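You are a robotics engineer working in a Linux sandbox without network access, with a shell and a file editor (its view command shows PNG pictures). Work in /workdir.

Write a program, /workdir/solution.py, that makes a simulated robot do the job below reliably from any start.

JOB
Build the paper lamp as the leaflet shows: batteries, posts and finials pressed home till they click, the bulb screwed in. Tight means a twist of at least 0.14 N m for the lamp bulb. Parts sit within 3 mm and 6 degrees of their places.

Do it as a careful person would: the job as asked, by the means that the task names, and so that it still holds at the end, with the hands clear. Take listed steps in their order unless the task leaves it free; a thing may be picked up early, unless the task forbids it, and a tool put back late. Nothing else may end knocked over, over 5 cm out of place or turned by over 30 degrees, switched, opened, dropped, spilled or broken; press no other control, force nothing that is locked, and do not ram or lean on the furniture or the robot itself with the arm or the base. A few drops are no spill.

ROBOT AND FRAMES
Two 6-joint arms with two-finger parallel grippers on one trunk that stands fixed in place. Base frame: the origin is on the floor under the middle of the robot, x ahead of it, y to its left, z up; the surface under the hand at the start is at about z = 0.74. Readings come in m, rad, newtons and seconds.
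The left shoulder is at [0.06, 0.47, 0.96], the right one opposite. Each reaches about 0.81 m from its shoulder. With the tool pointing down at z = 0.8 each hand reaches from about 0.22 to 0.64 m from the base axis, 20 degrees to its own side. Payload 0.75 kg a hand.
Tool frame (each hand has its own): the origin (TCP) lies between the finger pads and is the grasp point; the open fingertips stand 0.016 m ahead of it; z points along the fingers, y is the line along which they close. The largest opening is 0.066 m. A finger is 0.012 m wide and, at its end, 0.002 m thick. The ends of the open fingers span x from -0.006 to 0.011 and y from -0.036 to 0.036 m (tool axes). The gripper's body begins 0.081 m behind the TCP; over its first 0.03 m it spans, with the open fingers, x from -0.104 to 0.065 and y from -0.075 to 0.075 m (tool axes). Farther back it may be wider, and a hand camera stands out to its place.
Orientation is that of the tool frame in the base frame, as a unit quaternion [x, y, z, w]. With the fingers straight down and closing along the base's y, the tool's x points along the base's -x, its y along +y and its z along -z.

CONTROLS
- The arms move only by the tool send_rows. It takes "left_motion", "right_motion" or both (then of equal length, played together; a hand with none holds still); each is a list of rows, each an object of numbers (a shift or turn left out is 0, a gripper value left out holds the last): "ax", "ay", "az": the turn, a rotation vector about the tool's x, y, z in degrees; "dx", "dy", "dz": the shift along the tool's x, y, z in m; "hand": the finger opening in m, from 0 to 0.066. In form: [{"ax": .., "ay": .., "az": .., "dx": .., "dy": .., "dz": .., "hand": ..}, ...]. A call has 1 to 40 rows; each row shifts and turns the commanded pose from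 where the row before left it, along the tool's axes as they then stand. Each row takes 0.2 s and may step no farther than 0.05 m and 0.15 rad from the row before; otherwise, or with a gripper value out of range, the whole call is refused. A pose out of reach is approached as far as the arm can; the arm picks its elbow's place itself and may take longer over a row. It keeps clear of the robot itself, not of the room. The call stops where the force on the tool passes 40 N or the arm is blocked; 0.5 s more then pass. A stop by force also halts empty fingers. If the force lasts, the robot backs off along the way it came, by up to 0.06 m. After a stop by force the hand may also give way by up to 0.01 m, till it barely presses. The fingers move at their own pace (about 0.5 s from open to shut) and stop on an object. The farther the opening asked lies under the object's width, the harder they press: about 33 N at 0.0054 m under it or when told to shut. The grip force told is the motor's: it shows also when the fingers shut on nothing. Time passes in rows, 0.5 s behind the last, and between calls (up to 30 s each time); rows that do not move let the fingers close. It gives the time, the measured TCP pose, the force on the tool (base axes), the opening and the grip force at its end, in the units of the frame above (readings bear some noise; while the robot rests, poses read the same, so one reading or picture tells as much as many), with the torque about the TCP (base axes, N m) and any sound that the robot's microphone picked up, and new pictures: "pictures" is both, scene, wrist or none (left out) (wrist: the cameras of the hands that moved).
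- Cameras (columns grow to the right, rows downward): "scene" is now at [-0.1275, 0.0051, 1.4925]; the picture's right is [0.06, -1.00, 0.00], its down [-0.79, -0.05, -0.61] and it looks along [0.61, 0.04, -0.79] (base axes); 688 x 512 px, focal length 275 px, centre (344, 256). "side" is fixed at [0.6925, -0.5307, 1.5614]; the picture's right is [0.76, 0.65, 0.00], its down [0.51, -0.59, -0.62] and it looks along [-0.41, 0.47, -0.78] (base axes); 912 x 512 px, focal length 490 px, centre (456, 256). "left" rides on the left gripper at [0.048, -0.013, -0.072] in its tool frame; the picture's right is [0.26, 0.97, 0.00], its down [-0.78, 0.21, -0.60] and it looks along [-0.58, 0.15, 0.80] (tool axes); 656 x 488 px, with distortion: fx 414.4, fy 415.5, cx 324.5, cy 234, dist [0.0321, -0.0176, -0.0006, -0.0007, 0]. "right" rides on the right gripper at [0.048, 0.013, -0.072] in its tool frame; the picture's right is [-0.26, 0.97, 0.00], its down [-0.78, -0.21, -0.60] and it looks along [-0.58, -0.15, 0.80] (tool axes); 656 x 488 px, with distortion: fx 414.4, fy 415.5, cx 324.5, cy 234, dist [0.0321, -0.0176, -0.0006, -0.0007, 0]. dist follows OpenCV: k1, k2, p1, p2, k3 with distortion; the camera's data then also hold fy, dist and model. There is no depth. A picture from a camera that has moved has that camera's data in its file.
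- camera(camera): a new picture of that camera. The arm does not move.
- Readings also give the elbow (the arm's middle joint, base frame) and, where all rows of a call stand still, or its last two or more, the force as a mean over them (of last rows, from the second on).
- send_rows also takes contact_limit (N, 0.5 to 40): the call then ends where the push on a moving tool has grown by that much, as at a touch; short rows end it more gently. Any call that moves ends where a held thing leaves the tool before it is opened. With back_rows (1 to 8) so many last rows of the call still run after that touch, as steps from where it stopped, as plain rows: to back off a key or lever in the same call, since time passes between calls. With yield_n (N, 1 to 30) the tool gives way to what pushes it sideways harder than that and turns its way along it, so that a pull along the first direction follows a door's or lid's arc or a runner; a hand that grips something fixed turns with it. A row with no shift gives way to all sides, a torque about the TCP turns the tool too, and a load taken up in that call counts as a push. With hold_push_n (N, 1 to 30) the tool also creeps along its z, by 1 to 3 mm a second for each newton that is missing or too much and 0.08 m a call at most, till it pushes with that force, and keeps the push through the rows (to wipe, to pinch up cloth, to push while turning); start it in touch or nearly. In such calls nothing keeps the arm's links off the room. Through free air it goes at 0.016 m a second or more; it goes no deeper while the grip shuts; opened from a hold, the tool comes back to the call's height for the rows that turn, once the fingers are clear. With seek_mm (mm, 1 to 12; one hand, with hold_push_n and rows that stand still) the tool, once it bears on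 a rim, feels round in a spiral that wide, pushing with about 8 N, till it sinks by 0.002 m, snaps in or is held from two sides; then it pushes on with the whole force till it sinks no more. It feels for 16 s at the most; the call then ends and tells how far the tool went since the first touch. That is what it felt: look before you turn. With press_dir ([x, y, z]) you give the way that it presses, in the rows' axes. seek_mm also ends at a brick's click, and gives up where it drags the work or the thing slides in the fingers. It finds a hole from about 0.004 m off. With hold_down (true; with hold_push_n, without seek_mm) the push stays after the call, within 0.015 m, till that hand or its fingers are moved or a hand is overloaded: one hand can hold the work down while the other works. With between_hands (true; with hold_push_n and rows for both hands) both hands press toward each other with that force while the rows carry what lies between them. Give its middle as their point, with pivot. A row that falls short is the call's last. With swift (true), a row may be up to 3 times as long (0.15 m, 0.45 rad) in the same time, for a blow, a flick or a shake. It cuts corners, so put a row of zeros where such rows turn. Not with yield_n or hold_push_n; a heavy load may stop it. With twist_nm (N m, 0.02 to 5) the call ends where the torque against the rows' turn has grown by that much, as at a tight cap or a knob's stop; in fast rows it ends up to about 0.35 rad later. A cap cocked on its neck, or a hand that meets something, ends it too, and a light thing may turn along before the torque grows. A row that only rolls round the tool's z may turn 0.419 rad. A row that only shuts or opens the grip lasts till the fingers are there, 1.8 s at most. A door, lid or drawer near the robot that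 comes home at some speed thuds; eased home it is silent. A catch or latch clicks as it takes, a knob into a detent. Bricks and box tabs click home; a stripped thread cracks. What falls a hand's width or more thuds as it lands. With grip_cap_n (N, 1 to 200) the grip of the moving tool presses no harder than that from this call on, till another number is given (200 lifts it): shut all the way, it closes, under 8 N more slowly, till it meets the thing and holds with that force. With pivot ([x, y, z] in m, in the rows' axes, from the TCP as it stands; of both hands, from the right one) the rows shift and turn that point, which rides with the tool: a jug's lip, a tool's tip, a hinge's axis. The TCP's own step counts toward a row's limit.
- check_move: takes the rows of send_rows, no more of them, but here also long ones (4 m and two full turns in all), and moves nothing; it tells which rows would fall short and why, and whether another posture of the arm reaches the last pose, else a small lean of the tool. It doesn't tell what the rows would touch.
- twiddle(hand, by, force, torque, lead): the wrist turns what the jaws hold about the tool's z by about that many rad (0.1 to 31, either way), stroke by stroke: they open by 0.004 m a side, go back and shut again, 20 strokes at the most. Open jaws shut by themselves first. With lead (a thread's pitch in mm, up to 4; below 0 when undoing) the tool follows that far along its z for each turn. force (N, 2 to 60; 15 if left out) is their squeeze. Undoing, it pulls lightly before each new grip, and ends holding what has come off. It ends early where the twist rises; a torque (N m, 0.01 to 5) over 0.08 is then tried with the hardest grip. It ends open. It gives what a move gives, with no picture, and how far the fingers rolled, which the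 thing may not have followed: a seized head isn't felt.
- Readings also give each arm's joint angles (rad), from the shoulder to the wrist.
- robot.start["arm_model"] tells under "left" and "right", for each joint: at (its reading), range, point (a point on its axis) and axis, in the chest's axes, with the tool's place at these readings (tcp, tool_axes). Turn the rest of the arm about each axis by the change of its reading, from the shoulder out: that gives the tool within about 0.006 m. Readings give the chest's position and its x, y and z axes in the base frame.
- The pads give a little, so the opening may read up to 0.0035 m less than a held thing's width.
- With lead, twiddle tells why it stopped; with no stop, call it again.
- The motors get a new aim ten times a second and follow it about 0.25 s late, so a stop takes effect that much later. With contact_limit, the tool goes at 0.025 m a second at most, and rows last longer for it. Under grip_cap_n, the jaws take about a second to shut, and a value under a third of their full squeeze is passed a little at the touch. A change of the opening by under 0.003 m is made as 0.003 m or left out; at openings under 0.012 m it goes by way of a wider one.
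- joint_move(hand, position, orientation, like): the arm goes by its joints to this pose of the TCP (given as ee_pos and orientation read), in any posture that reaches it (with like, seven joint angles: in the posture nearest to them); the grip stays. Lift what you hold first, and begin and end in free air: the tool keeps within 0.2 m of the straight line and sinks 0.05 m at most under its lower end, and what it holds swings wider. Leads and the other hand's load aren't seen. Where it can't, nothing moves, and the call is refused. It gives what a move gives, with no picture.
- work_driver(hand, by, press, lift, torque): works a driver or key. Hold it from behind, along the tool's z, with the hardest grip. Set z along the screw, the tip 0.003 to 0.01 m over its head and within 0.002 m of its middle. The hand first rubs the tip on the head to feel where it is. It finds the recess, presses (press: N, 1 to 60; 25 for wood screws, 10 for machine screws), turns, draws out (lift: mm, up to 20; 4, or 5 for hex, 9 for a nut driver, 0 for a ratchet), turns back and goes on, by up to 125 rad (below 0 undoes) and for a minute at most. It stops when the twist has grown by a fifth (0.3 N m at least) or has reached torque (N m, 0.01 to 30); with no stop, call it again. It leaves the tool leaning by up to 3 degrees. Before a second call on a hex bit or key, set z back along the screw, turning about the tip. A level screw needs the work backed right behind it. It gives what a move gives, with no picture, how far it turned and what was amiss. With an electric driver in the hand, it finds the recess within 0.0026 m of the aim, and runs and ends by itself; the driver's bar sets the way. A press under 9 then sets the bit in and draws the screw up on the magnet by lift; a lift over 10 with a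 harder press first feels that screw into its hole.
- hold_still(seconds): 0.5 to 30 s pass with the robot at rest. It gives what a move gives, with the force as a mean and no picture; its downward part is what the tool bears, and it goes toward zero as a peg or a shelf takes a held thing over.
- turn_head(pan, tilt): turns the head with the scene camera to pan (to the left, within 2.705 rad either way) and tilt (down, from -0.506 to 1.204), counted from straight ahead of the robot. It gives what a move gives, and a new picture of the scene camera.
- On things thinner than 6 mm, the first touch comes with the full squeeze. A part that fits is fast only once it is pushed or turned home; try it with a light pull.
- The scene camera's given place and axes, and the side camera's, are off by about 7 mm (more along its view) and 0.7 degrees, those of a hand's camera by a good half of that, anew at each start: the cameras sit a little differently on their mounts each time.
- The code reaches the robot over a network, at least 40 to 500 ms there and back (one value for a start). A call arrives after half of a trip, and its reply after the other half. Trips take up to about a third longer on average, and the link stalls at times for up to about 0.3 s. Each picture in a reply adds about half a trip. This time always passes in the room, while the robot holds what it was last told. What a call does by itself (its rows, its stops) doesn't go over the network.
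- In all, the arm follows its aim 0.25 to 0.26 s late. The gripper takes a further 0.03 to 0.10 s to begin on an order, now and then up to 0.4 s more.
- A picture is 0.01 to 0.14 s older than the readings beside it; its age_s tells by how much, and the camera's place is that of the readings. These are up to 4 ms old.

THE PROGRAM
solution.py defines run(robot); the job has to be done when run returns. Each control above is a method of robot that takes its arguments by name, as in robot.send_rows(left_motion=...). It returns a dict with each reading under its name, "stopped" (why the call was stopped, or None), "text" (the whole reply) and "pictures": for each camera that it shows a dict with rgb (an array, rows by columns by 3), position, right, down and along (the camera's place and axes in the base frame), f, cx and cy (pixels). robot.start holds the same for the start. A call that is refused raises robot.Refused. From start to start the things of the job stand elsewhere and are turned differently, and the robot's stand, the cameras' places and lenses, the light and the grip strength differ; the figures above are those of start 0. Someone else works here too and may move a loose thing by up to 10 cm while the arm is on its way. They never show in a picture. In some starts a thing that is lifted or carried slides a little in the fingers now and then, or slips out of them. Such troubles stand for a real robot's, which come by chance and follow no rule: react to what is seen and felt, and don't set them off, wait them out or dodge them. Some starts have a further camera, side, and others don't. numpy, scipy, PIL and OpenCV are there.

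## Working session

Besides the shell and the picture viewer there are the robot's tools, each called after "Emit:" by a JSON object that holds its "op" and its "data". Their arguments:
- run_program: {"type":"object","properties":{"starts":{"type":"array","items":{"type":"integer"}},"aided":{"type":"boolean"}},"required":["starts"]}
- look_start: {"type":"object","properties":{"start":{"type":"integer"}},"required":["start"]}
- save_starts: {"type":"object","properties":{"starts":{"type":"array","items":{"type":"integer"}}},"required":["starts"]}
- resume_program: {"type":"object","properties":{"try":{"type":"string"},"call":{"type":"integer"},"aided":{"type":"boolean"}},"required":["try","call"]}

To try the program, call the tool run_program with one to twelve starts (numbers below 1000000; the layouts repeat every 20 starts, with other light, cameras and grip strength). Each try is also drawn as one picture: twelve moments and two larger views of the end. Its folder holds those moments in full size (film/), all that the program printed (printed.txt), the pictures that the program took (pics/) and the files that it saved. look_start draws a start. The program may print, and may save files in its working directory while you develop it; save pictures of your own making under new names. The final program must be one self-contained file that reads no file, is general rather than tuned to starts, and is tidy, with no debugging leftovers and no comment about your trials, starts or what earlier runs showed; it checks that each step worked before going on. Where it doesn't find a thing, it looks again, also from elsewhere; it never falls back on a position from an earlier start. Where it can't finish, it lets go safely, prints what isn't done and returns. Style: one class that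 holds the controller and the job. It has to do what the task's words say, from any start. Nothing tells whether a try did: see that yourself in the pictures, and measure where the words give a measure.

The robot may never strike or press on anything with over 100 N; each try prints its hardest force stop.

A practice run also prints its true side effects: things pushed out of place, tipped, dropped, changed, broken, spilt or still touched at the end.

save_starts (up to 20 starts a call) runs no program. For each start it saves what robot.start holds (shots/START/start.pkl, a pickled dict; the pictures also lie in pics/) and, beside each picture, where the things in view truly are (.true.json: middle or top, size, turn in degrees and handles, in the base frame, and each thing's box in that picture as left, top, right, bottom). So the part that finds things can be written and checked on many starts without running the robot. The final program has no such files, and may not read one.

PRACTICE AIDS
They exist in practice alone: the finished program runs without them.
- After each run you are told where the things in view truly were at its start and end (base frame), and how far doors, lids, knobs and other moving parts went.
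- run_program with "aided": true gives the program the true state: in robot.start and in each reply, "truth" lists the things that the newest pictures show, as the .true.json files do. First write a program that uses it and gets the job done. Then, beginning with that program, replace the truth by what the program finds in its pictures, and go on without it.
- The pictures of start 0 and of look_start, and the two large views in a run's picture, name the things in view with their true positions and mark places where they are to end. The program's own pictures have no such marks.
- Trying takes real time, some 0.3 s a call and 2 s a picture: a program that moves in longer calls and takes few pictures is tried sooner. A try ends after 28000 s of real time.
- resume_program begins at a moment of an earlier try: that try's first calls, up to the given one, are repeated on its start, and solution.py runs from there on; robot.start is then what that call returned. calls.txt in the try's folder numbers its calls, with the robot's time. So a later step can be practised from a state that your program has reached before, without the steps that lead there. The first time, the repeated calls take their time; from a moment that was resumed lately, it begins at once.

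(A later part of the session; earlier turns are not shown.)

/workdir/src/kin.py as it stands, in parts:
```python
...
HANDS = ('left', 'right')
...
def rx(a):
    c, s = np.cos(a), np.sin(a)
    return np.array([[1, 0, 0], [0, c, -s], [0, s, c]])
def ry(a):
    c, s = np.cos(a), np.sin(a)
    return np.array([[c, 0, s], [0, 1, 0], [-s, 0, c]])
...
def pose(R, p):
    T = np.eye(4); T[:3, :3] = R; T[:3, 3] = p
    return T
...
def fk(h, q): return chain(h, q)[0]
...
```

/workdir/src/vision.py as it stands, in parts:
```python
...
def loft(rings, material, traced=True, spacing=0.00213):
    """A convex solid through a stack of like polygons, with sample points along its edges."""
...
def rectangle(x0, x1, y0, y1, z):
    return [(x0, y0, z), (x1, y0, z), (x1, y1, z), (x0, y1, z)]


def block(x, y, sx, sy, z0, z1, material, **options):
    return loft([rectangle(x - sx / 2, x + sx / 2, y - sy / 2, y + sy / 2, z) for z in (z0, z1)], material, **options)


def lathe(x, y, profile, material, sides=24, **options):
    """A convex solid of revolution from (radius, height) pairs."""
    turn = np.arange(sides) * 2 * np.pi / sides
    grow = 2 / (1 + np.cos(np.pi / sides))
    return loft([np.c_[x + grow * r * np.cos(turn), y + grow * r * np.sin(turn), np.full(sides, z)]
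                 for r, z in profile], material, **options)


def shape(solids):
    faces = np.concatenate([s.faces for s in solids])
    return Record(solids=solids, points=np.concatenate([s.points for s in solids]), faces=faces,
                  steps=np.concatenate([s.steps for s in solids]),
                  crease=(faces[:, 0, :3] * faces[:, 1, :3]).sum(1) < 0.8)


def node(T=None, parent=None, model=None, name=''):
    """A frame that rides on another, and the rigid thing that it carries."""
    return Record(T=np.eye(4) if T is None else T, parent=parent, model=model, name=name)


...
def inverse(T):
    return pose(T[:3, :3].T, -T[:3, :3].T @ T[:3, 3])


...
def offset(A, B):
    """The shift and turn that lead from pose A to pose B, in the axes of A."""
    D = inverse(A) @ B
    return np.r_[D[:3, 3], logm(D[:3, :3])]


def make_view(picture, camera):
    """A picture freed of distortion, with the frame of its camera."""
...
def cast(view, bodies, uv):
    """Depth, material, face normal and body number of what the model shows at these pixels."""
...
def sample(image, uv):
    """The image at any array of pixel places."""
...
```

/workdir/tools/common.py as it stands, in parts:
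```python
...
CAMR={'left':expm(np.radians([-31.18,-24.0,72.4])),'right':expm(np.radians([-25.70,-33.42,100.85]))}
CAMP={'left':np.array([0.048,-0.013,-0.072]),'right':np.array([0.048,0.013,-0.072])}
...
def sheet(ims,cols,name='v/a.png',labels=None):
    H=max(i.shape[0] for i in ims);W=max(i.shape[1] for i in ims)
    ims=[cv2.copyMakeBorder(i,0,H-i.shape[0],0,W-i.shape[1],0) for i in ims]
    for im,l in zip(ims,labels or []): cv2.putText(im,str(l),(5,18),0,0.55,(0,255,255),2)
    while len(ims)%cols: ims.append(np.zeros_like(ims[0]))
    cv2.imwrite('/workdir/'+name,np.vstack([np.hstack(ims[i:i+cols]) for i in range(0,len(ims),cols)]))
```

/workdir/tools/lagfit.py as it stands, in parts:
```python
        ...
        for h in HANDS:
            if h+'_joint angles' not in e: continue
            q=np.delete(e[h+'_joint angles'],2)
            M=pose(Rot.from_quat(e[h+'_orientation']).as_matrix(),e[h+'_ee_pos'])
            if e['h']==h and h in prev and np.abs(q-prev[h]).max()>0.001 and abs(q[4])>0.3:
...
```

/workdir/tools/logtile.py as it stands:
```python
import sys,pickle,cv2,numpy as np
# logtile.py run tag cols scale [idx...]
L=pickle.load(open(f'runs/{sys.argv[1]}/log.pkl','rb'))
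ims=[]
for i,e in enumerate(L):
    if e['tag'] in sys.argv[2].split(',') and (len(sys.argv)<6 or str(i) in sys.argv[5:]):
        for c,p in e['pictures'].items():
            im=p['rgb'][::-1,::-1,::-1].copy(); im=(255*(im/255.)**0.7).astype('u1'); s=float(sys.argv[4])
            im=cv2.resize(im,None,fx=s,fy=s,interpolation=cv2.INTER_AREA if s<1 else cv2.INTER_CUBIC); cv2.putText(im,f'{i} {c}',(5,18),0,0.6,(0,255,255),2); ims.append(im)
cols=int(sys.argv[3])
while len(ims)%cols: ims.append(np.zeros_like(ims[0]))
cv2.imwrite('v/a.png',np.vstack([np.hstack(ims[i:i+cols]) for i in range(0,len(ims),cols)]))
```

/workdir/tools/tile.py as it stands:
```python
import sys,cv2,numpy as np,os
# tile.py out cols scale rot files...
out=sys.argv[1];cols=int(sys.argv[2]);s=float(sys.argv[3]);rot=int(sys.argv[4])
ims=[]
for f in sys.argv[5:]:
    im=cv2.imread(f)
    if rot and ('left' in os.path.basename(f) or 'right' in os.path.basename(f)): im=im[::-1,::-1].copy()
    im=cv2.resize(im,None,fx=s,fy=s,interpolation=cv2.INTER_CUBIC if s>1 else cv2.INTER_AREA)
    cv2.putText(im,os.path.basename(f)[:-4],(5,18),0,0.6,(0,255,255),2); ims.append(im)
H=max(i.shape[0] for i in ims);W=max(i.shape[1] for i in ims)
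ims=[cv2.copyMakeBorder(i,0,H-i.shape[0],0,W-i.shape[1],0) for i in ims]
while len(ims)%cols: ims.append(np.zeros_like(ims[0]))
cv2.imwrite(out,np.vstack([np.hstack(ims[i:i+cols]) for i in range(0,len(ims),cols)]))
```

```bash
cd /workdir; cat > tools/lagfit2.py <<'E'
exec(open('tools/common.py').read())
D=pickle.load(open('lag.pkl','rb'))
m=[.8,.9,.9,0]
for j in range(6):
    print('joint',j+1)
    for run in sorted({d['run'] for d in D}):
      for h in HANDS:
        S=[d for d in D if d['run']==run and d['h']==h and np.abs(d['lag']).max()<0.06 and abs(d['dq'][j])>0.01]
        if len(S)<8: continue
        out=''
        for sg in (1,-1):
            s=[d for d in S if d['dq'][j]*sg>0]
            if not s: continue
            g=np.array([d['G'][j]@m for d in s]); y=np.array([d['lag'][j] for d in s])*1e3; tau=np.array([d['tau'][j] for d in s])
            out+=f' | n{len(s):2d} lag {np.median(y):6.1f} ±{1.48*np.median(abs(y-np.median(y))):.1f} g {np.median(g):5.2f} tau {np.median(tau):5.2f}±{1.48*np.median(abs(tau-np.median(tau))):.2f}'
        print('  ',run[2:],h[0],out)
for j in (1,2,3,4):
    S=[d for d in D if d['run'][:3]=='005' and np.abs(d['lag']).max()<0.06 and abs(d['dq'][j])>0.02]
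    for sg in (1,-1):
        s=[d for d in S if d['dq'][j]*sg>0]
        A=np.c_[[d['G'][j]@m for d in s],np.ones(len(s))]; y=np.array([d['lag'][j] for d in s])*1e3; w=np.ones(len(y))
        for it in range(10):
            c=np.linalg.solve((A.T*w)@A+1e-6*np.eye(2),(A.T*w)@y); r=y-A@c; w=1/(1+(r/2)**2)
        print(j+1,sg,len(s),c,1.48*np.median(abs(r)),A[:,0].min(),A[:,0].max())
E
python3 tools/lagfit2.py
```

```text
joint 1
   4_start0 r  | n12 lag    4.1 ±2.7 g  0.00 tau -0.44±0.45 | n13 lag   -2.1 ±2.3 g  0.00 tau  0.06±0.31
   4_start1 r  | n13 lag   -1.2 ±2.9 g  0.00 tau -0.34±0.57 | n12 lag   -6.9 ±1.1 g  0.00 tau  0.34±0.23
   4_start2 r  | n12 lag    5.0 ±5.5 g  0.00 tau -0.44±0.48 | n13 lag   -1.1 ±2.5 g  0.00 tau  0.10±0.38
   4_start3 r  | n13 lag    1.3 ±2.0 g  0.00 tau -0.16±0.24 | n13 lag   -4.1 ±1.9 g  0.00 tau  0.19±0.24
   5_start0 l  | n11 lag    4.6 ±2.7 g  0.00 tau -0.19±0.28 | n11 lag   -1.7 ±2.4 g  0.00 tau  0.32±0.22
   5_start0 r  | n12 lag    1.7 ±3.8 g  0.00 tau -0.11±0.42 | n13 lag   -1.6 ±2.6 g  0.00 tau  0.29±0.39
   5_start5 l  | n11 lag    4.0 ±1.1 g  0.00 tau -0.24±0.34 | n11 lag    0.4 ±0.9 g  0.00 tau  0.22±0.28
   5_start5 r  | n12 lag    4.7 ±2.4 g  0.00 tau -0.09±0.46 | n13 lag   -0.6 ±1.9 g  0.00 tau  0.35±0.24
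joint 2
   4_start0 r  | n14 lag   10.7 ±2.7 g  7.01 tau  1.00±0.66 | n 8 lag  -27.3 ±6.5 g  6.51 tau  0.33±0.45
   4_start1 r  | n14 lag    7.0 ±2.9 g  7.04 tau  1.45±0.50 | n 8 lag  -27.8 ±0.9 g  6.48 tau  0.04±0.37
   4_start2 r  | n14 lag   11.2 ±4.0 g  7.00 tau  1.59±0.55 | n 8 lag  -24.9 ±5.8 g  6.45 tau -0.09±0.38
   4_start3 r  | n13 lag   11.3 ±2.1 g  6.98 tau  1.61±0.46 | n 8 lag  -22.7 ±3.7 g  6.46 tau -0.22±0.66
   5_start0 l  | n 9 lag    3.6 ±6.6 g  9.18 tau  3.04±1.40 | n11 lag  -25.2 ±13.2 g  6.93 tau -0.18±0.52
   5_start0 r  | n11 lag    0.6 ±7.6 g  8.94 tau  1.21±2.09 | n12 lag  -19.3 ±7.4 g  4.64 tau  0.14±0.27
   5_start5 l  | n 9 lag    5.4 ±8.7 g  9.20 tau  1.95±1.29 | n12 lag  -16.6 ±10.9 g  6.98 tau -0.23±0.54
   5_start5 r  | n11 lag    8.5 ±8.1 g  8.97 tau  1.33±0.99 | n13 lag  -19.6 ±10.8 g  4.97 tau -0.21±0.44
joint 3
   4_start0 r  | n18 lag    7.8 ±6.1 g  4.11 tau -4.13±1.00 | n15 lag   -5.2 ±7.1 g  4.15 tau  4.63±0.47
   4_start1 r  | n15 lag   12.8 ±2.7 g  4.11 tau -4.32±1.01 | n15 lag   -6.7 ±5.0 g  4.15 tau  5.21±0.42
   4_start2 r  | n16 lag    8.7 ±3.8 g  4.11 tau -4.54±0.98 | n16 lag   -4.9 ±7.6 g  4.15 tau  5.52±0.29
   4_start3 r  | n17 lag    8.7 ±2.8 g  4.12 tau -4.28±1.07 | n16 lag   -7.7 ±5.4 g  4.15 tau  5.19±0.38
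   5_start0 l  | n14 lag   13.9 ±6.3 g  3.84 tau -4.23±0.78 | n 8 lag    9.5 ±17.0 g  3.89 tau  5.32±1.68
   5_start0 r  | n15 lag   11.5 ±6.6 g  3.83 tau -3.91±0.44 | n10 lag    9.2 ±17.7 g  3.98 tau  4.68±1.30
   5_start5 l  | n15 lag    5.0 ±5.7 g  3.85 tau -4.05±1.15 | n 8 lag   -1.9 ±13.6 g  3.91 tau  4.58±1.70
   5_start5 r  | n15 lag    6.5 ±3.2 g  3.84 tau -3.98±0.69 | n10 lag    8.4 ±21.1 g  3.97 tau  4.30±0.94
joint 4
   4_start0 r  | n11 lag    4.8 ±4.7 g -0.06 tau -0.06±0.09 | n15 lag   -4.5 ±4.3 g  0.03 tau  0.12±0.16
   4_start1 r  | n11 lag   15.9 ±4.6 g -0.06 tau -0.04±0.08 | n14 lag    6.7 ±5.0 g  0.05 tau  0.08±0.26
   4_start2 r  | n11 lag    2.9 ±4.5 g -0.07 tau -0.02±0.18 | n14 lag   -5.0 ±4.8 g  0.04 tau  0.06±0.21
   4_start3 r  | n11 lag    9.9 ±3.0 g -0.06 tau  0.08±0.07 | n15 lag    0.5 ±4.1 g  0.03 tau  0.13±0.26
   5_start0 l  | n12 lag   -0.4 ±3.4 g -0.01 tau -0.05±0.19 | n10 lag   -4.5 ±2.6 g  0.04 tau  0.08±0.19
   5_start0 r  | n12 lag    2.6 ±4.9 g -0.03 tau -0.03±0.15 | n12 lag   -1.5 ±5.6 g  0.02 tau  0.05±0.17
   5_start5 l  | n11 lag   -2.0 ±5.6 g -0.02 tau -0.08±0.17 | n10 lag   -8.5 ±5.4 g  0.03 tau  0.06±0.13
   5_start5 r  | n12 lag    2.9 ±6.5 g -0.03 tau -0.07±0.24 | n11 lag    0.7 ±5.2 g  0.02 tau  0.06±0.24
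joint 5
   4_start0 r  | n12 lag    4.6 ±5.4 g  0.15 tau  2.50±0.92 | n14 lag   -6.7 ±3.8 g  0.21 tau -2.26±1.96
   4_start1 r  | n13 lag    1.4 ±4.0 g  0.15 tau  2.77±0.93 | n13 lag   -8.9 ±3.4 g  0.23 tau -2.57±1.10
   4_start2 r  | n13 lag    4.6 ±7.0 g  0.16 tau  3.20±0.54 | n14 lag   -6.3 ±4.7 g  0.22 tau -2.57±1.36
   4_start3 r  | n12 lag    4.8 ±2.5 g  0.15 tau  2.87±0.57 | n13 lag   -6.7 ±2.9 g  0.23 tau -2.54±1.52
   5_start0 l  | n11 lag   -5.1 ±10.9 g -0.01 tau  3.59±3.52 | n11 lag   -7.8 ±4.1 g -0.01 tau -2.47±1.25
   5_start0 r  | n12 lag   -4.8 ±8.5 g -0.00 tau  0.65±5.32 | n13 lag   -8.9 ±2.5 g  0.03 tau -2.19±3.40
   5_start5 l  | n12 lag    1.0 ±4.9 g -0.01 tau  2.91±3.41 | n12 lag   -4.0 ±8.1 g  0.01 tau -2.41±1.02
   5_start5 r  | n12 lag   -4.6 ±11.2 g -0.00 tau  0.85±5.04 | n13 lag   -6.6 ±3.6 g  0.03 tau -2.01±2.97
joint 6
   4_start0 r  | n12 lag    7.7 ±5.5 g  0.00 tau -0.03±0.04 | n13 lag   -2.4 ±4.9 g -0.00 tau  0.02±0.04
   4_start1 r  | n11 lag   -0.8 ±5.0 g  0.00 tau -0.01±0.02 | n13 lag  -11.8 ±3.6 g -0.00 tau  0.02±0.04
   4_start2 r  | n12 lag    5.2 ±6.2 g  0.00 tau  0.00±0.05 | n13 lag   -3.8 ±4.0 g  0.00 tau  0.04±0.05
   4_start3 r  | n11 lag    4.1 ±4.5 g  0.00 tau -0.01±0.03 | n13 lag   -4.8 ±2.2 g  0.00 tau  0.03±0.05
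   5_start0 l  | n14 lag    7.1 ±3.8 g -0.00 tau -0.03±0.01 | n19 lag   -4.3 ±3.5 g  0.00 tau  0.03±0.03
   5_start0 r  | n11 lag    6.4 ±4.7 g -0.00 tau -0.02±0.02 | n14 lag   -3.2 ±4.0 g  0.00 tau  0.04±0.03
   5_start5 l  | n14 lag    5.7 ±3.8 g -0.00 tau -0.00±0.03 | n19 lag   -1.5 ±3.5 g -0.00 tau  0.03±0.03
   5_start5 r  | n11 lag    4.2 ±4.2 g -0.00 tau -0.01±0.02 | n13 lag   -0.9 ±3.5 g -0.00 tau  0.02±0.04
2 1 40 [-3.5862 35.1441] 6.893049529222779 5.909321640996371 10.06951433912048
2 -1 46 [-4.3233  0.2888] 3.8826281683256525 2.7601192190104453 9.195224278652896
3 1 54 [-12.692   57.6878] 7.385516435256055 3.5251933794961015 4.076932834437155
3 -1 36 [-31.6887 133.4129] 17.649032881868376 3.6411505091323995 4.401349205990391
4 1 44 [-39.9207  -0.3734] 5.2984987103660375 -0.32730460513972764 0.014706337932560036
4 -1 38 [40.0666 -5.0002] 3.5181569427029276 -0.01950740835666137 0.2028454123390906
5 1 44 [65.8172 -3.8398] 7.278709872764417 -0.2596790624252716 0.12269173428164876
5 -1 46 [-1.4388 -7.6088] 4.761614759112338 -0.3151123103372545 0.3527630069866009
```

```bash
cd /workdir; python3 tools/logtile.py 005_start0 grip 3 0.75 13 15 17 19 23 25 27 29 32; python3 tools/tile.py v/b.png 4 0.45 0 $(for i in $(seq 0 19); do echo shots/$i/pics/000_side.png; done)
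```

```text
(no output)
```

View /workdir/v/a.png

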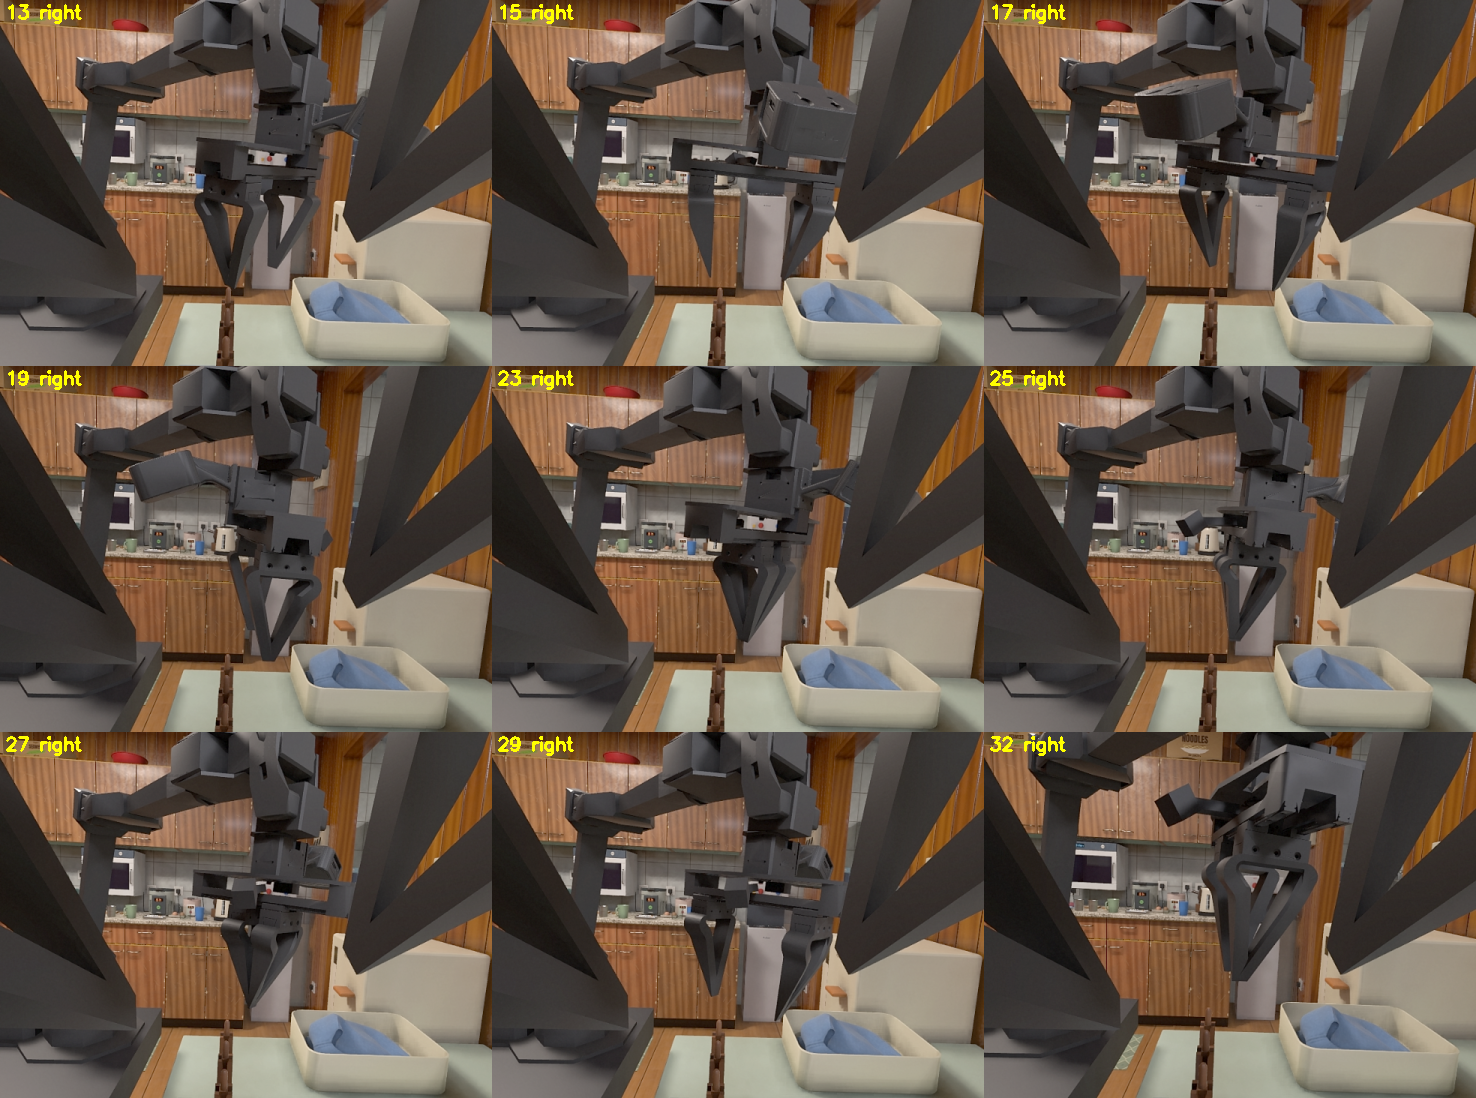

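View /workdir/v/b.png

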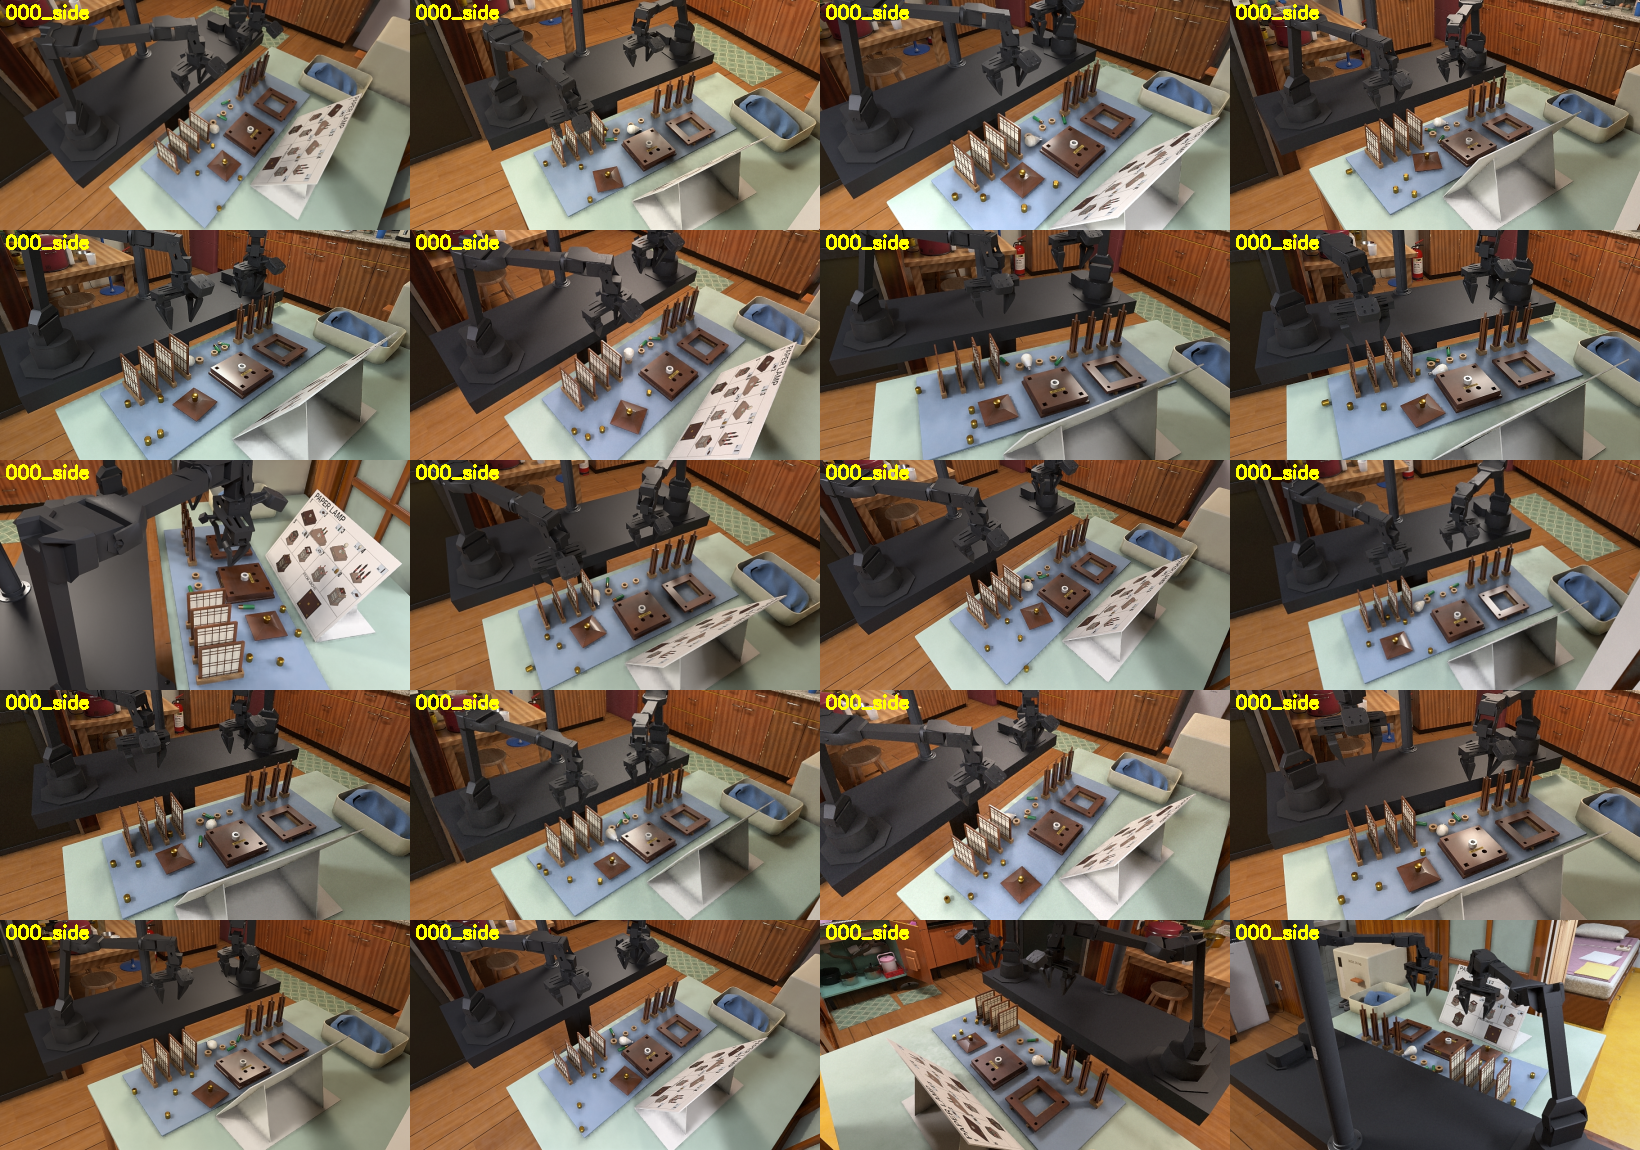

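```bash
cd /workdir; python3 - <<'E'
exec(open('tools/common.py').read())
L=pickle.load(open('runs/005_start0/log.pkl','rb'))
def crop(i,x,y,w=110,s=3.6):
    p=list(L[i]['pictures'].values())[0]; im=p['rgb'][::-1,::-1,::-1]
    x=int(x/0.62);y=int(y/0.62); x=np.clip(x,w//2,656-w//2); y=np.clip(y,w//2,488-w//2)
    c=im[y-w//2:y+w//2,x-w//2:x+w//2]; c=(255*(c/255.)**0.7).astype('u1')
    return cv2.resize(c,(400,400),interpolation=cv2.INTER_CUBIC)
ims=[crop(71,1110-814,730-606,130),crop(71,1030-814,752-606),crop(71,943-814,810-606),crop(71,1157-814,676-606,60),
crop(60,208,745-606,190),crop(60,345,813-606,60),crop(55,1412-1221,110,140),crop(57,512-407,465-303,170),
crop(73,1420-1221,757-606,90),crop(74,208,1020-909,90),crop(55,1508-1221,190,110),crop(79,620-407,1380-1212,280)]
sheet(ims,4)
E
```

```text
(no output)
```

View /workdir/v/a.png

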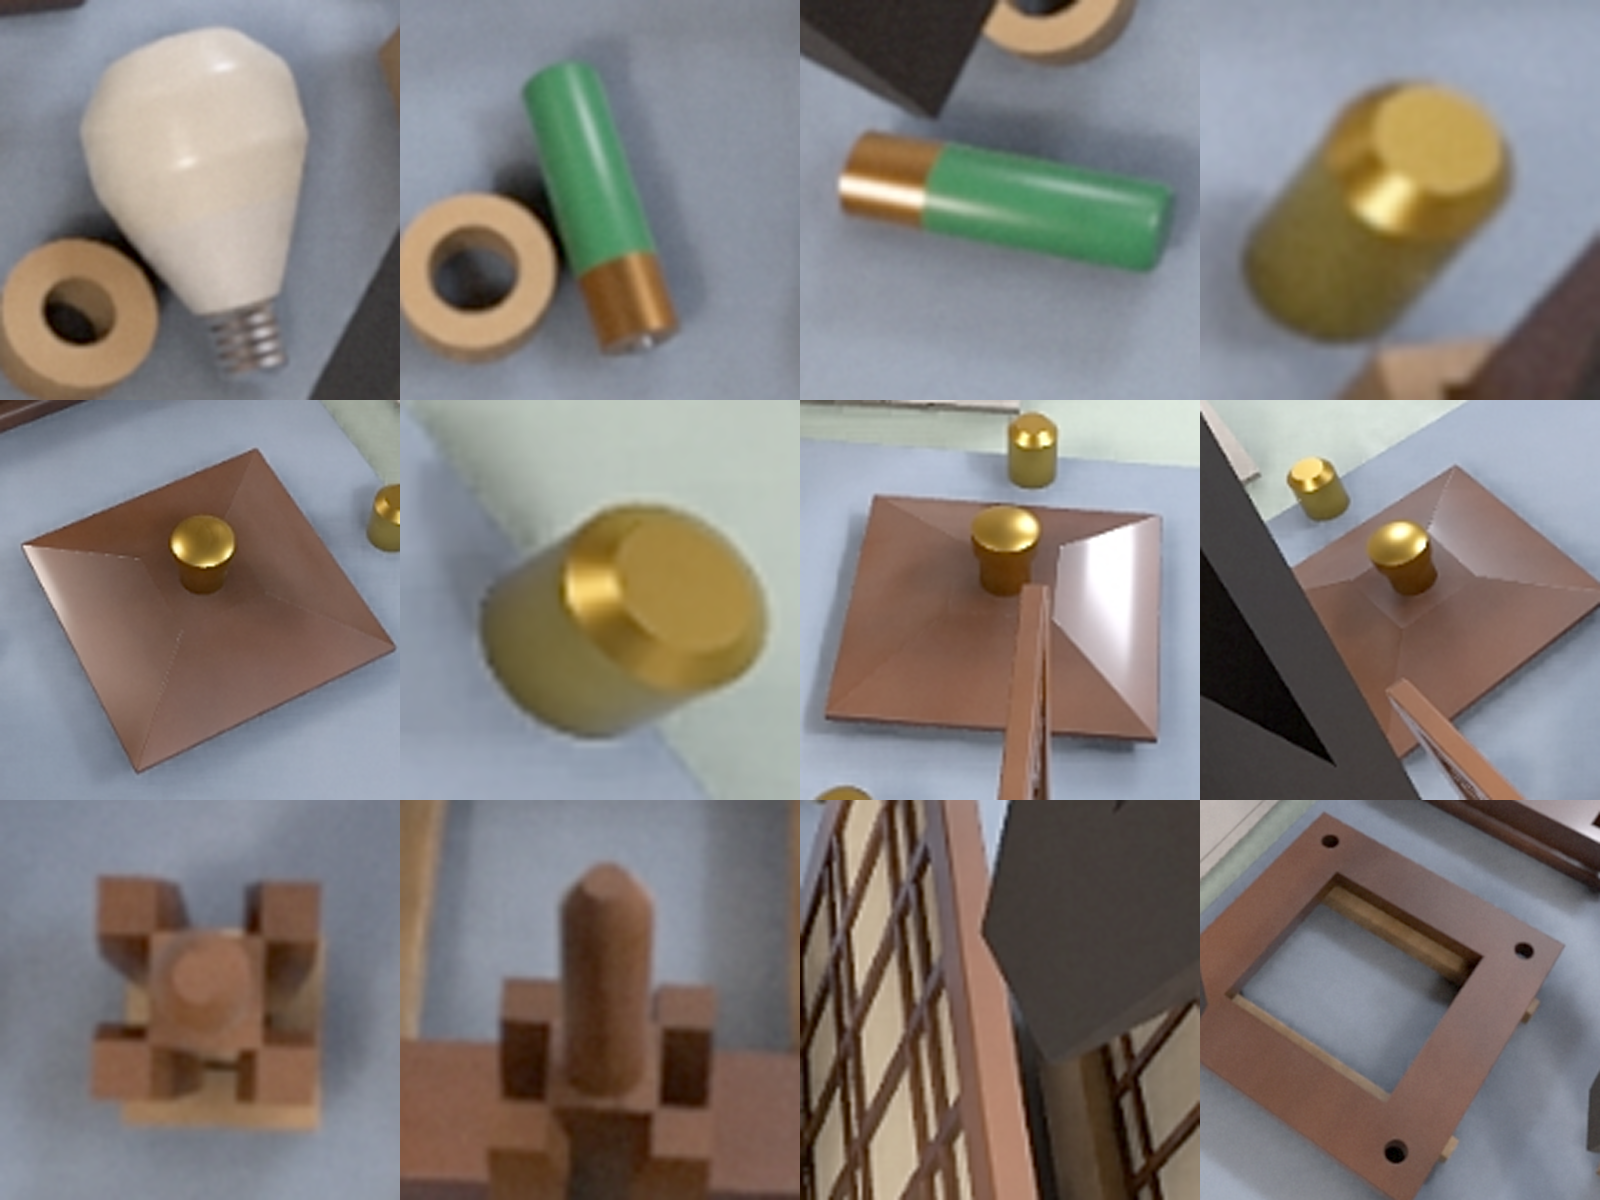

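```bash
cd /workdir; cat > src/model.py <<'E'


# The kit's frame has its origin under the middle of the base, on top of the mat; x points away from the robot.
def box(x, y, z, sx, sy, sz, rounding=0.0):
    """A rounded box for keeping clear of: its middle, its inner half sizes and its rounding."""
    return [x, y, z, sx / 2 - rounding, sy / 2 - rounding, sz / 2 - rounding, rounding]


def model(name, solids, boxes, **traits):
    return Record(**vars(shape(solids)), name=name, boxes=np.array(boxes), **traits)


CORNERS = np.array([(1, 1), (1, -1), (-1, 1), (-1, -1)])
FLUSH = 0.0001
POST_STANDS = [(-0.155, 0.15 + 0.065 * k) for k in range(4)]
PANEL_STANDS = [(-0.16, -0.15 - 0.06 * k) for k in range(4)]
RINGS = [(-0.155, 0.07, 0.013, 0.0075, 0.012), (-0.155, 0.015, 0.013, 0.0075, 0.012), (-0.155, -0.06, 0.015, 0.0072, 0.014)]
RAILS = [(0.0, 0.178), (0.0, 0.262)]
TABLE_TOP, BASE_TOP, SOCKET_TOP, PITCH = -0.004, 0.03, 0.045, 0.06
WELLS = [(0.038, 0.018), (0.038, -0.018)]
LEAFLET = pose(ry(0.45), (0.125, 0, 0))

GROUND = model('ground', [
    block(0.2, 0, 0.93, 1.1, -0.03, TABLE_TOP, 'table', traced=False),
    block(-0.07, 0, 0.34, 0.82, -0.014, 0, 'mat', spacing=0.004137),
], [box(0.2, 0, -0.1 + TABLE_TOP, 1.1, 1.6, 0.2), box(-0.07, 0, -0.05, 0.34, 0.82, 0.1), box(0, 0.6, 0.04, 0.5, 0.3, 0.1)])

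HOLDERS = model('holders', [
    *(block(x, y, 0.032, 0.032, -0.002, 0.018, 'pine') for x, y in POST_STANDS),
    *(block(x, y, 0.12, 0.016, -0.002, 0.02, 'pine') for x, y in PANEL_STANDS),
    *(block(x, y, 0.16, 0.01, -0.002, 0.012, 'pine') for x, y in RAILS),
    *(lathe(x, y, [(outer, -0.002), (outer, top)], 'pine') for x, y, outer, _, top in RINGS),
    *(lathe(x, y, [(inner, 0), (inner, top + FLUSH)], 'hole') for x, y, _, inner, top in RINGS),
], [*(box(x, y, 0.009, 0.032, 0.032, 0.018) for x, y in POST_STANDS),
    *(box(x, y, 0.01, 0.12, 0.016, 0.02) for x, y in PANEL_STANDS),
    *(box(x, y, 0.006, 0.16, 0.01, 0.012) for x, y in RAILS),
    *(box(x, y, 0, 2 * outer, 2 * outer, 2 * top, 0.007) for x, y, outer, _, top in RINGS)])

BASE = model('base', [
    block(0, 0, 0.152, 0.152, 0, BASE_TOP, 'wood'),
    block(0, 0, 0.162, 0.162, 0, 0.009, 'wood'),
    *(block(x, y, 0.0126, 0.0126, 0.02, BASE_TOP + FLUSH, 'hole') for x, y in CORNERS * PITCH),
    *(lathe(x, y, [(0.0074, 0.02), (0.0074, BASE_TOP + FLUSH)], 'hole') for x, y in WELLS),
    lathe(0, 0, [(0.013, 0.02), (0.013, SOCKET_TOP)], 'white'),
    lathe(0, 0, [(0.0071, 0.02), (0.0071, SOCKET_TOP + FLUSH)], 'steel'),
    block(0.0223, 0, 0.0095, 0.05, 0.02, BASE_TOP + FLUSH, 'label'),
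], [box(0, 0, 0.015, 0.152, 0.152, 0.03), box(0, 0, 0.0045, 0.162, 0.162, 0.009), box(0, 0, 0.03, 0.026, 0.026, 0.03, 0.004)])


def rail(a, b):
    """One of the four rails that form a post's grooves, which flare at the top."""
    return loft([rectangle(a * inner, a * 0.01, b * inner, b * 0.01, z)
                 for inner, z in ((0.0028, 0.017), (0.0028, 0.14), (0.005, 0.151))], 'wood')


POST = model('post', [
    block(0, 0, 0.012, 0.012, 0, 0.018, 'wood'),
    *(rail(a, b) for a, b in CORNERS),
    block(0, 0, 0.01, 0.01, 0.017, 0.151, 'wood'),
    lathe(0, 0, [(0.0039, 0.15), (0.0039, 0.1715), (0.002, 0.175)], 'wood', sides=16),
], [box(0, 0, 0.009, 0.012, 0.012, 0.018), box(0, 0, 0.084, 0.02, 0.02, 0.134), box(0, 0, 0.16, 0.008, 0.008, 0.03, 0.004)])

PANEL = model('panel', [
    *(block(a * 0.0495, 0, 0.009, 0.005, 0, 0.134, 'wood') for a in (-1, 1)),
    *(block(0, 0, 0.104, 0.005, z, z + 0.0065, 'wood') for z in (0, 0.1275)),
    block(0, 0, 0.1, 0.002, 0.004, 0.13, 'paper', traced=False),
], [box(0, 0, 0.067, 0.108, 0.005, 0.134)])

BARS = [(0.0607, 0, 0.0306, 0.152), (-0.0607, 0, 0.0306, 0.152), (0, 0.0607, 0.152, 0.0306), (0, -0.0607, 0.152, 0.0306)]
FRAME = model('frame', [
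    *(block(*bar, 0, 0.012, 'wood') for bar in BARS),
    *(lathe(x, y, [(0.0047, 0.006), (0.0047, 0.012 + FLUSH)], 'hole', sides=16) for x, y in CORNERS * PITCH),
], [box(x, y, 0.006, sx, sy, 0.012) for x, y, sx, sy in BARS])


def battery_solids(p):
    return [lathe(0, 0, [(p[0], 0), (p[0], p[1])], 'green'), lathe(0, 0, [(p[0], p[1]), (p[0], p[2])], 'copper')]


def bulb_solids(p):
    return [lathe(0, 0, [(p[0], 0.001), (p[0], p[1])], 'steel'), lathe(0, 0, [(p[2], p[1]), (p[3], p[4]), (p[5], p[6]), (p[7], p[8]), (p[9], p[10]), (p[11], 0.07)], 'white')]


def finial_solids(p):
    return [lathe(0, 0, [(p[0], 0), (p[0], p[1]), (p[2], p[3])], 'brass')]


def roof_solids(p):
    return [block(0, 0, 0.088, 0.088, 0, p[0], 'wood', traced=False),
            loft([rectangle(-h, h, -h, h, z) for h, z in ((p[1], p[0]), (p[1], p[2]), (p[3], p[4]))], 'wood'),
            lathe(0, 0, [(p[5], p[4]), (p[5], p[6])], 'brass'), lathe(0, 0, [(p[5], p[6] - 0.001), (p[7], p[6] + 0.001), (p[7], p[8]), (p[9], p[10])], 'brass')]


BATTERY_P = [0.007, 0.037, 0.049]
BULB_P = [0.0065, 0.013, 0.0085, 0.0165, 0.035, 0.02, 0.05, 0.0175, 0.06, 0.012, 0.066, 0.006]
FINIAL_P = [0.009, 0.0165, 0.0055, 0.021]
ROOF_P = [0.006, 0.049, 0.008, 0.014, 0.024, 0.007, 0.038, 0.009, 0.0405, 0.005, 0.044]


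def finger(side):
    """A finger in the tool's frame, when the hand is shut."""
    def section(x0, x1, y0, y1, z):
        return rectangle(x0, x1, side * y0, side * y1, z)
    tip, middle = (-0.0015, 0.0086, 0.0, 0.002, 0.0159), (-0.016, 0.0167, 0.004, 0.0198, -0.025)
    root = [(-0.017, 0.0177, 0.0035, 0.0208, -0.0249), (-0.029, 0.034, 0.003, 0.021, -0.06), (-0.029, 0.034, 0.003, 0.021, -0.08)]
    return model('finger', [loft([section(*tip), section(*middle)], 'finger', spacing=0.00113),
                            loft([section(*ring) for ring in root], 'finger', traced=False)],
                 [box(0.0025, side * 0.003, 0.01, 0.014, 0.006, 0.012), box(0.002, side * 0.007, -0.003, 0.023, 0.011, 0.014),
                  box(0.0005, side * 0.011, -0.018, 0.032, 0.016, 0.016), box(0.001, side * 0.013, -0.054, 0.056, 0.02, 0.056, 0.004)])
E
cat > tools/colours.py <<'E'
exec(open('tools/common.py').read()); exec(open('src/model.py').read())
p,V=pickle.load(open('ba.pkl','rb'))
KIT=pose(np.eye(3),[0.49,0,0.749])
import json,glob
def scene_bodies():
    B=[node(None,None,GROUND),node(None,None,HOLDERS),node(None,None,BASE),node(pose(np.eye(3),[0,.22,.012]),None,FRAME)]
    B+=[node(pose(np.eye(3),[x,y,0.001]),None,POST) for x,y in POST_STANDS]
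    B+=[node(pose(rx(-0.04),[x,y-0.0005,0]),None,PANEL) for x,y in PANEL_STANDS]
    return B
def views(run):
    L=pickle.load(open(f'runs/{run}/log.pkl','rb'))
    for w in V:
        if w['run']!=run: continue
        h=w['h']; tool=node(inverse(KIT)@w['T']); cam=node(pose(CAMR[h],CAMP[h]),tool)
        v=make_view(L[w['i']]['pictures'][h],cam); v.h=h; v.i=w['i']
        v.fing=[node(pose(np.eye(3),[0,s*0.033,0]),tool,finger(s)) for s in(-1,1)]
        yield v
if __name__=='__main__':
  B=scene_bodies()
  uv=np.mgrid[4:652:3,4:484:3].reshape(2,-1).T.astype(float)
  for run in('005_start0','005_start5'):
    acc={h:{} for h in HANDS}; mats={h:[] for h in HANDS}
    for v in views(run):
        d,m,n,o=cast(v,B+v.fing,uv); t=sample(v.tone,uv)
        ref=np.median(t[m==MATERIAL['mat']],0); mats[v.h].append(ref)
        for name,k in MATERIAL.items():
            if (m==k).any(): acc[v.h].setdefault(name,[]).append(t[m==k]-ref)
    for h in HANDS:
        print(run,h,'mat',np.mean(mats[h],0),np.std(mats[h],0))
        for name,a in acc[h].items():
            a=np.concatenate(a); med=np.median(a,0); print('   ',name,len(a),med.round(2),(1.48*np.median(abs(a-med),0)).round(2))
E
python3 tools/colours.py
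```

```text
005_start0 left mat [-0.1772 -0.0267  4.8405] [0.0101 0.0024 0.0632]
    any 27368 [ 0.45  0.   -0.23] [0.33 0.03 0.57]
    mat 169762 [0. 0. 0.] [0.04 0.01 0.22]
    table 85801 [0.26 0.02 0.25] [0.05 0.08 0.29]
    wood 99711 [ 0.68 -0.07 -0.65] [0.27 0.02 0.32]
    pine 9307 [ 0.77  0.05 -0.5 ] [0.14 0.03 0.29]
    hole 2972 [ 0.9  -0.1  -1.89] [0.33 0.07 0.78]
    white 1698 [0.29 0.01 0.2 ] [0.08 0.01 0.52]
    label 675 [ 0.87  0.17 -0.07] [0.17 0.07 0.17]
    steel 359 [ 0.35  0.02 -0.49] [0.06 0.01 0.38]
    finger 152160 [ 0.32 -0.   -1.28] [0.11 0.02 0.36]
    paper 3147 [ 0.51  0.05 -0.06] [0.06 0.01 0.3 ]
005_start0 right mat [-0.1817 -0.0225  4.7449] [0.0151 0.002  0.0911]
    mat 159311 [0. 0. 0.] [0.05 0.01 0.33]
    table 86597 [0.27 0.02 0.26] [0.09 0.08 0.25]
    wood 91125 [ 0.84 -0.06 -0.67] [0.23 0.02 0.29]
    pine 11886 [ 0.78  0.05 -0.65] [0.17 0.03 0.44]
    hole 3064 [ 1.07 -0.08 -1.81] [0.28 0.06 0.54]
    white 1831 [0.33 0.01 0.23] [0.06 0.01 0.47]
    label 750 [ 1.05  0.23 -0.15] [0.1  0.05 0.28]
    steel 396 [ 0.34  0.02 -0.31] [0.07 0.01 0.23]
    finger 153600 [ 0.27 -0.   -1.12] [0.11 0.02 0.37]
    any 24807 [ 0.46  0.01 -0.12] [0.31 0.03 0.58]
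    paper 19593 [ 0.54  0.03 -0.29] [0.18 0.03 0.62]
005_start5 left mat [-0.2346 -0.013   4.9643] [0.0171 0.0027 0.0657]
    any 27239 [ 0.38  0.01 -0.17] [0.31 0.03 0.5 ]
    mat 164713 [0. 0. 0.] [0.05 0.01 0.23]
    table 91924 [0.24 0.07 0.21] [0.07 0.05 0.31]
    wood 97883 [ 0.61 -0.08 -0.64] [0.28 0.02 0.37]
    pine 9412 [ 0.75  0.05 -0.48] [0.16 0.03 0.26]
    hole 2939 [ 0.8  -0.09 -1.64] [0.42 0.06 0.87]
    white 1685 [0.28 0.01 0.2 ] [0.08 0.01 0.49]
    label 763 [0.76 0.14 0.01] [0.12 0.05 0.15]
    steel 357 [ 0.31  0.02 -0.43] [0.08 0.01 0.37]
    finger 152160 [ 0.31  0.   -1.19] [0.12 0.02 0.48]
    paper 3885 [ 0.5   0.05 -0.03] [0.06 0.01 0.29]
005_start5 right mat [-0.2523 -0.0088  4.8796] [0.0152 0.0021 0.0739]
    any 28131 [ 0.43  0.01 -0.2 ] [0.3  0.03 0.43]
    mat 161910 [0. 0. 0.] [0.05 0.01 0.27]
    table 90040 [0.25 0.07 0.22] [0.08 0.05 0.22]
    wood 85191 [ 0.81 -0.06 -0.69] [0.23 0.02 0.28]
    pine 10997 [ 0.75  0.04 -0.64] [0.18 0.03 0.39]
    hole 2817 [ 1.   -0.07 -1.68] [0.32 0.06 0.63]
    white 1685 [0.3  0.01 0.25] [0.05 0.01 0.42]
    label 780 [ 1.02  0.23 -0.13] [0.08 0.05 0.22]
    steel 352 [ 0.31  0.02 -0.29] [0.07 0.01 0.29]
    finger 153600 [ 0.26  0.   -1.18] [0.11 0.03 0.34]
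    paper 17457 [ 0.51  0.03 -0.27] [0.13 0.03 0.56]
```

```bash
cd /workdir; python3 - <<'E'
exec(open('tools/common.py').read())
L=pickle.load(open('runs/005_start0/log.pkl','rb'))
e=L[45]
for k,v in e.items():
    if k not in('pictures','text','cmd'): print(k,repr(v))
p=e['pictures']['right']; print({k:(repr(v) if k!='rgb' else 0) for k,v in p.items()})
R=[]
for run in('004_start0','004_start1','005_start0','005_start5'):
  L=pickle.load(open(f'runs/{run}/log.pkl','rb'))
  for h in HANDS:
    d=[]
    for e in L:
        if h+'_joint angles' in e:
            q=np.delete(e[h+'_joint angles'],2); T=fk(h,q); M=pose(Rot.from_quat(e[h+'_orientation']).as_matrix(),e[h+'_ee_pos'])
            d.append(np.r_[M[:3,3]-T[:3,3],offset(T,M)]*1e3)
    print(run,h,np.mean(d,0).round(2),np.std(d,0).round(2))
st=pickle.load(open('shots/0/start.pkl','rb')); print(st.keys()); print(st['arm_model']['left']); print({k:v for k,v in st['pictures']['scene'].items() if k!='rgb'})
E
```

```text
stopped None
clock 89.0
left_ee_pos [0.302, 0.3499, 1.0978]
left_orientation [0.178, 0.981, -0.018, 0.082]
left_force [6.2, -2.7, 2.9]
left_mean force [5.99, -3.75, 3.06]
left_wrist_torque [0.09, 0.14, -0.01]
left_grip_width 0.0658
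left_grip_force 0.1
left_joint angles [0.469, -0.396, 0.0, 1.85, -0.012, 1.522, 0.11]
left_elbow [0.006, 0.4971, 1.2602]
right_ee_pos [0.4586, -0.083, 0.9137]
right_orientation [-0.674, 0.738, -0.006, -0.008]
right_force [-19.9, -18.7, -3.1]
right_mean force [-19.22, -18.55, -3.97]
right_wrist_torque [0.23, -0.35, -0.05]
right_grip_width 0.0656
right_grip_force 0.0
right_joint angles [0.775, 0.817, 0.0, 0.782, -0.012, 1.56, -0.705]
right_elbow [0.245, -0.2879, 1.1222]
right joints allow a turn about the tool's z of [3.665, -2.269]
chest position [0.0001, 0.0001, 0.9599]
chest axes [[1.0, 0.0, 0.0], [0.0, 1.0, 0.0], [0.0, 0.0, 1.0]]
head pan, tilt [0.063, 0.915]
h 'right'
tag 'base'
real 3.0086069107055664
{'position': 'array([ 0.4422, -0.1274,  0.9878])', 'right': 'array([-0.9402,  0.3408, -0.0035])', 'down': 'array([0.2759, 0.7674, 0.5788])', 'along': 'array([ 0.1999,  0.5432, -0.8154])', 'f': '414.4', 'cx': '324.5', 'cy': '234.0', 'fy': '415.5', 'dist': 'array([ 0.0321, -0.0176, -0.0006, -0.0007,  0.    ])', 'model': "'radial'", 'age_s': '0.046', 'rgb': 0}
004_start0 left [-0.47  0.2  -0.33  0.56  0.03  0.24  0.4   0.23 -0.87] [0.18 0.23 0.25 0.19 0.23 0.25 0.88 1.42 1.57]
004_start0 right [-0.2  -0.29  0.1   0.3  -0.1  -0.18  0.13 -0.77  0.79] [0.23 0.25 0.35 0.24 0.28 0.33 0.9  1.21 1.21]
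004_start1 left [-0.29  0.05 -0.09  0.3  -0.05  0.04  0.41 -0.96  0.44] [0.17 0.27 0.27 0.15 0.28 0.27 0.61 1.04 0.83]
004_start1 right [-0.17 -0.32  0.25  0.25 -0.16 -0.32  0.11 -1.04  0.78] [0.24 0.31 0.4  0.25 0.33 0.37 0.95 1.4  1.08]
005_start0 left [-0.26  0.2   0.    0.29  0.02 -0.02 -0.23 -0.66 -0.84] [0.27 0.25 0.32 0.27 0.32 0.3  1.09 1.19 1.09]
005_start0 right [-0.2  -0.24  0.    0.23 -0.02 -0.08  0.15 -0.93  0.8 ] [0.26 0.25 0.35 0.3  0.29 0.35 0.98 1.19 0.9 ]
005_start5 left [-0.33  0.21 -0.04  0.3  -0.    0.01  0.06 -0.44 -1.02] [0.29 0.24 0.42 0.31 0.36 0.39 1.14 1.19 0.97]
005_start5 right [-0.29 -0.18  0.03  0.2   0.04 -0.09  0.27 -1.05  0.5 ] [0.23 0.29 0.37 0.32 0.36 0.34 1.12 1.1  1.22]
dict_keys(['stopped', 'text', 'clock', 'left_ee_pos', 'left_orientation', 'left_force', 'left_wrist_torque', 'left_grip_width', 'left_grip_force', 'left_joint angles', 'left_elbow', 'right_ee_pos', 'right_orientation', 'right_force', 'right_wrist_torque', 'right_grip_width', 'right_grip_force', 'right_joint angles', 'right_elbow', 'chest position', 'chest axes', 'head pan, tilt', 'pictures', 'arm_model'])
{'at': [0.88575, 0.18483, 0.0, 1.41529, 0.00209, 1.55456, 0.88331], 'range': [[-3.05433, 3.05433], [-1.81514, 1.22173], [0.0, 0.0], [0.03491, 3.10669], [-3.05433, 3.05433], [-1.8326, 2.19911], [-3.05433, 3.05433]], 'point': [[0.06, 0.47, -0.048], [0.06, 0.47, 0.0], [0.06, 0.47, 0.0], [0.1319, 0.382, 0.2839], [0.2584, 0.2272, 0.2781], [0.3216, 0.1497, 0.2751], [0.3206, 0.1507, 0.1704]], 'axis': [[0.0, 0.0, -1.0], [0.7744, 0.6326, 0.0], [0.0, 0.0, 0.0], [0.7744, 0.6326, 0.0], [-0.6324, 0.7741, 0.0294], [0.7744, 0.6327, -0.002], [0.0098, -0.0088, 0.9999]], 'slides': [False, False, False, False, False, False, False], 'tcp': [0.3197, 0.1515, 0.0754], 'tool_axes': [[-1.0,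 0.0016, 0.0091], [0.0017, 1.0, 0.0088], [-0.009, 0.0088, -0.9999]]}
{'position': array([-0.1275,  0.0051,  1.4925]), 'right': array([ 0.0631, -0.998 ,  0.    ]), 'down': array([-0.7906, -0.05  , -0.6102]), 'along': array([ 0.609 ,  0.0385, -0.7922]), 'f': 275.4, 'cx': 344.0, 'cy': 256.0, 'age_s': 0.038}
```

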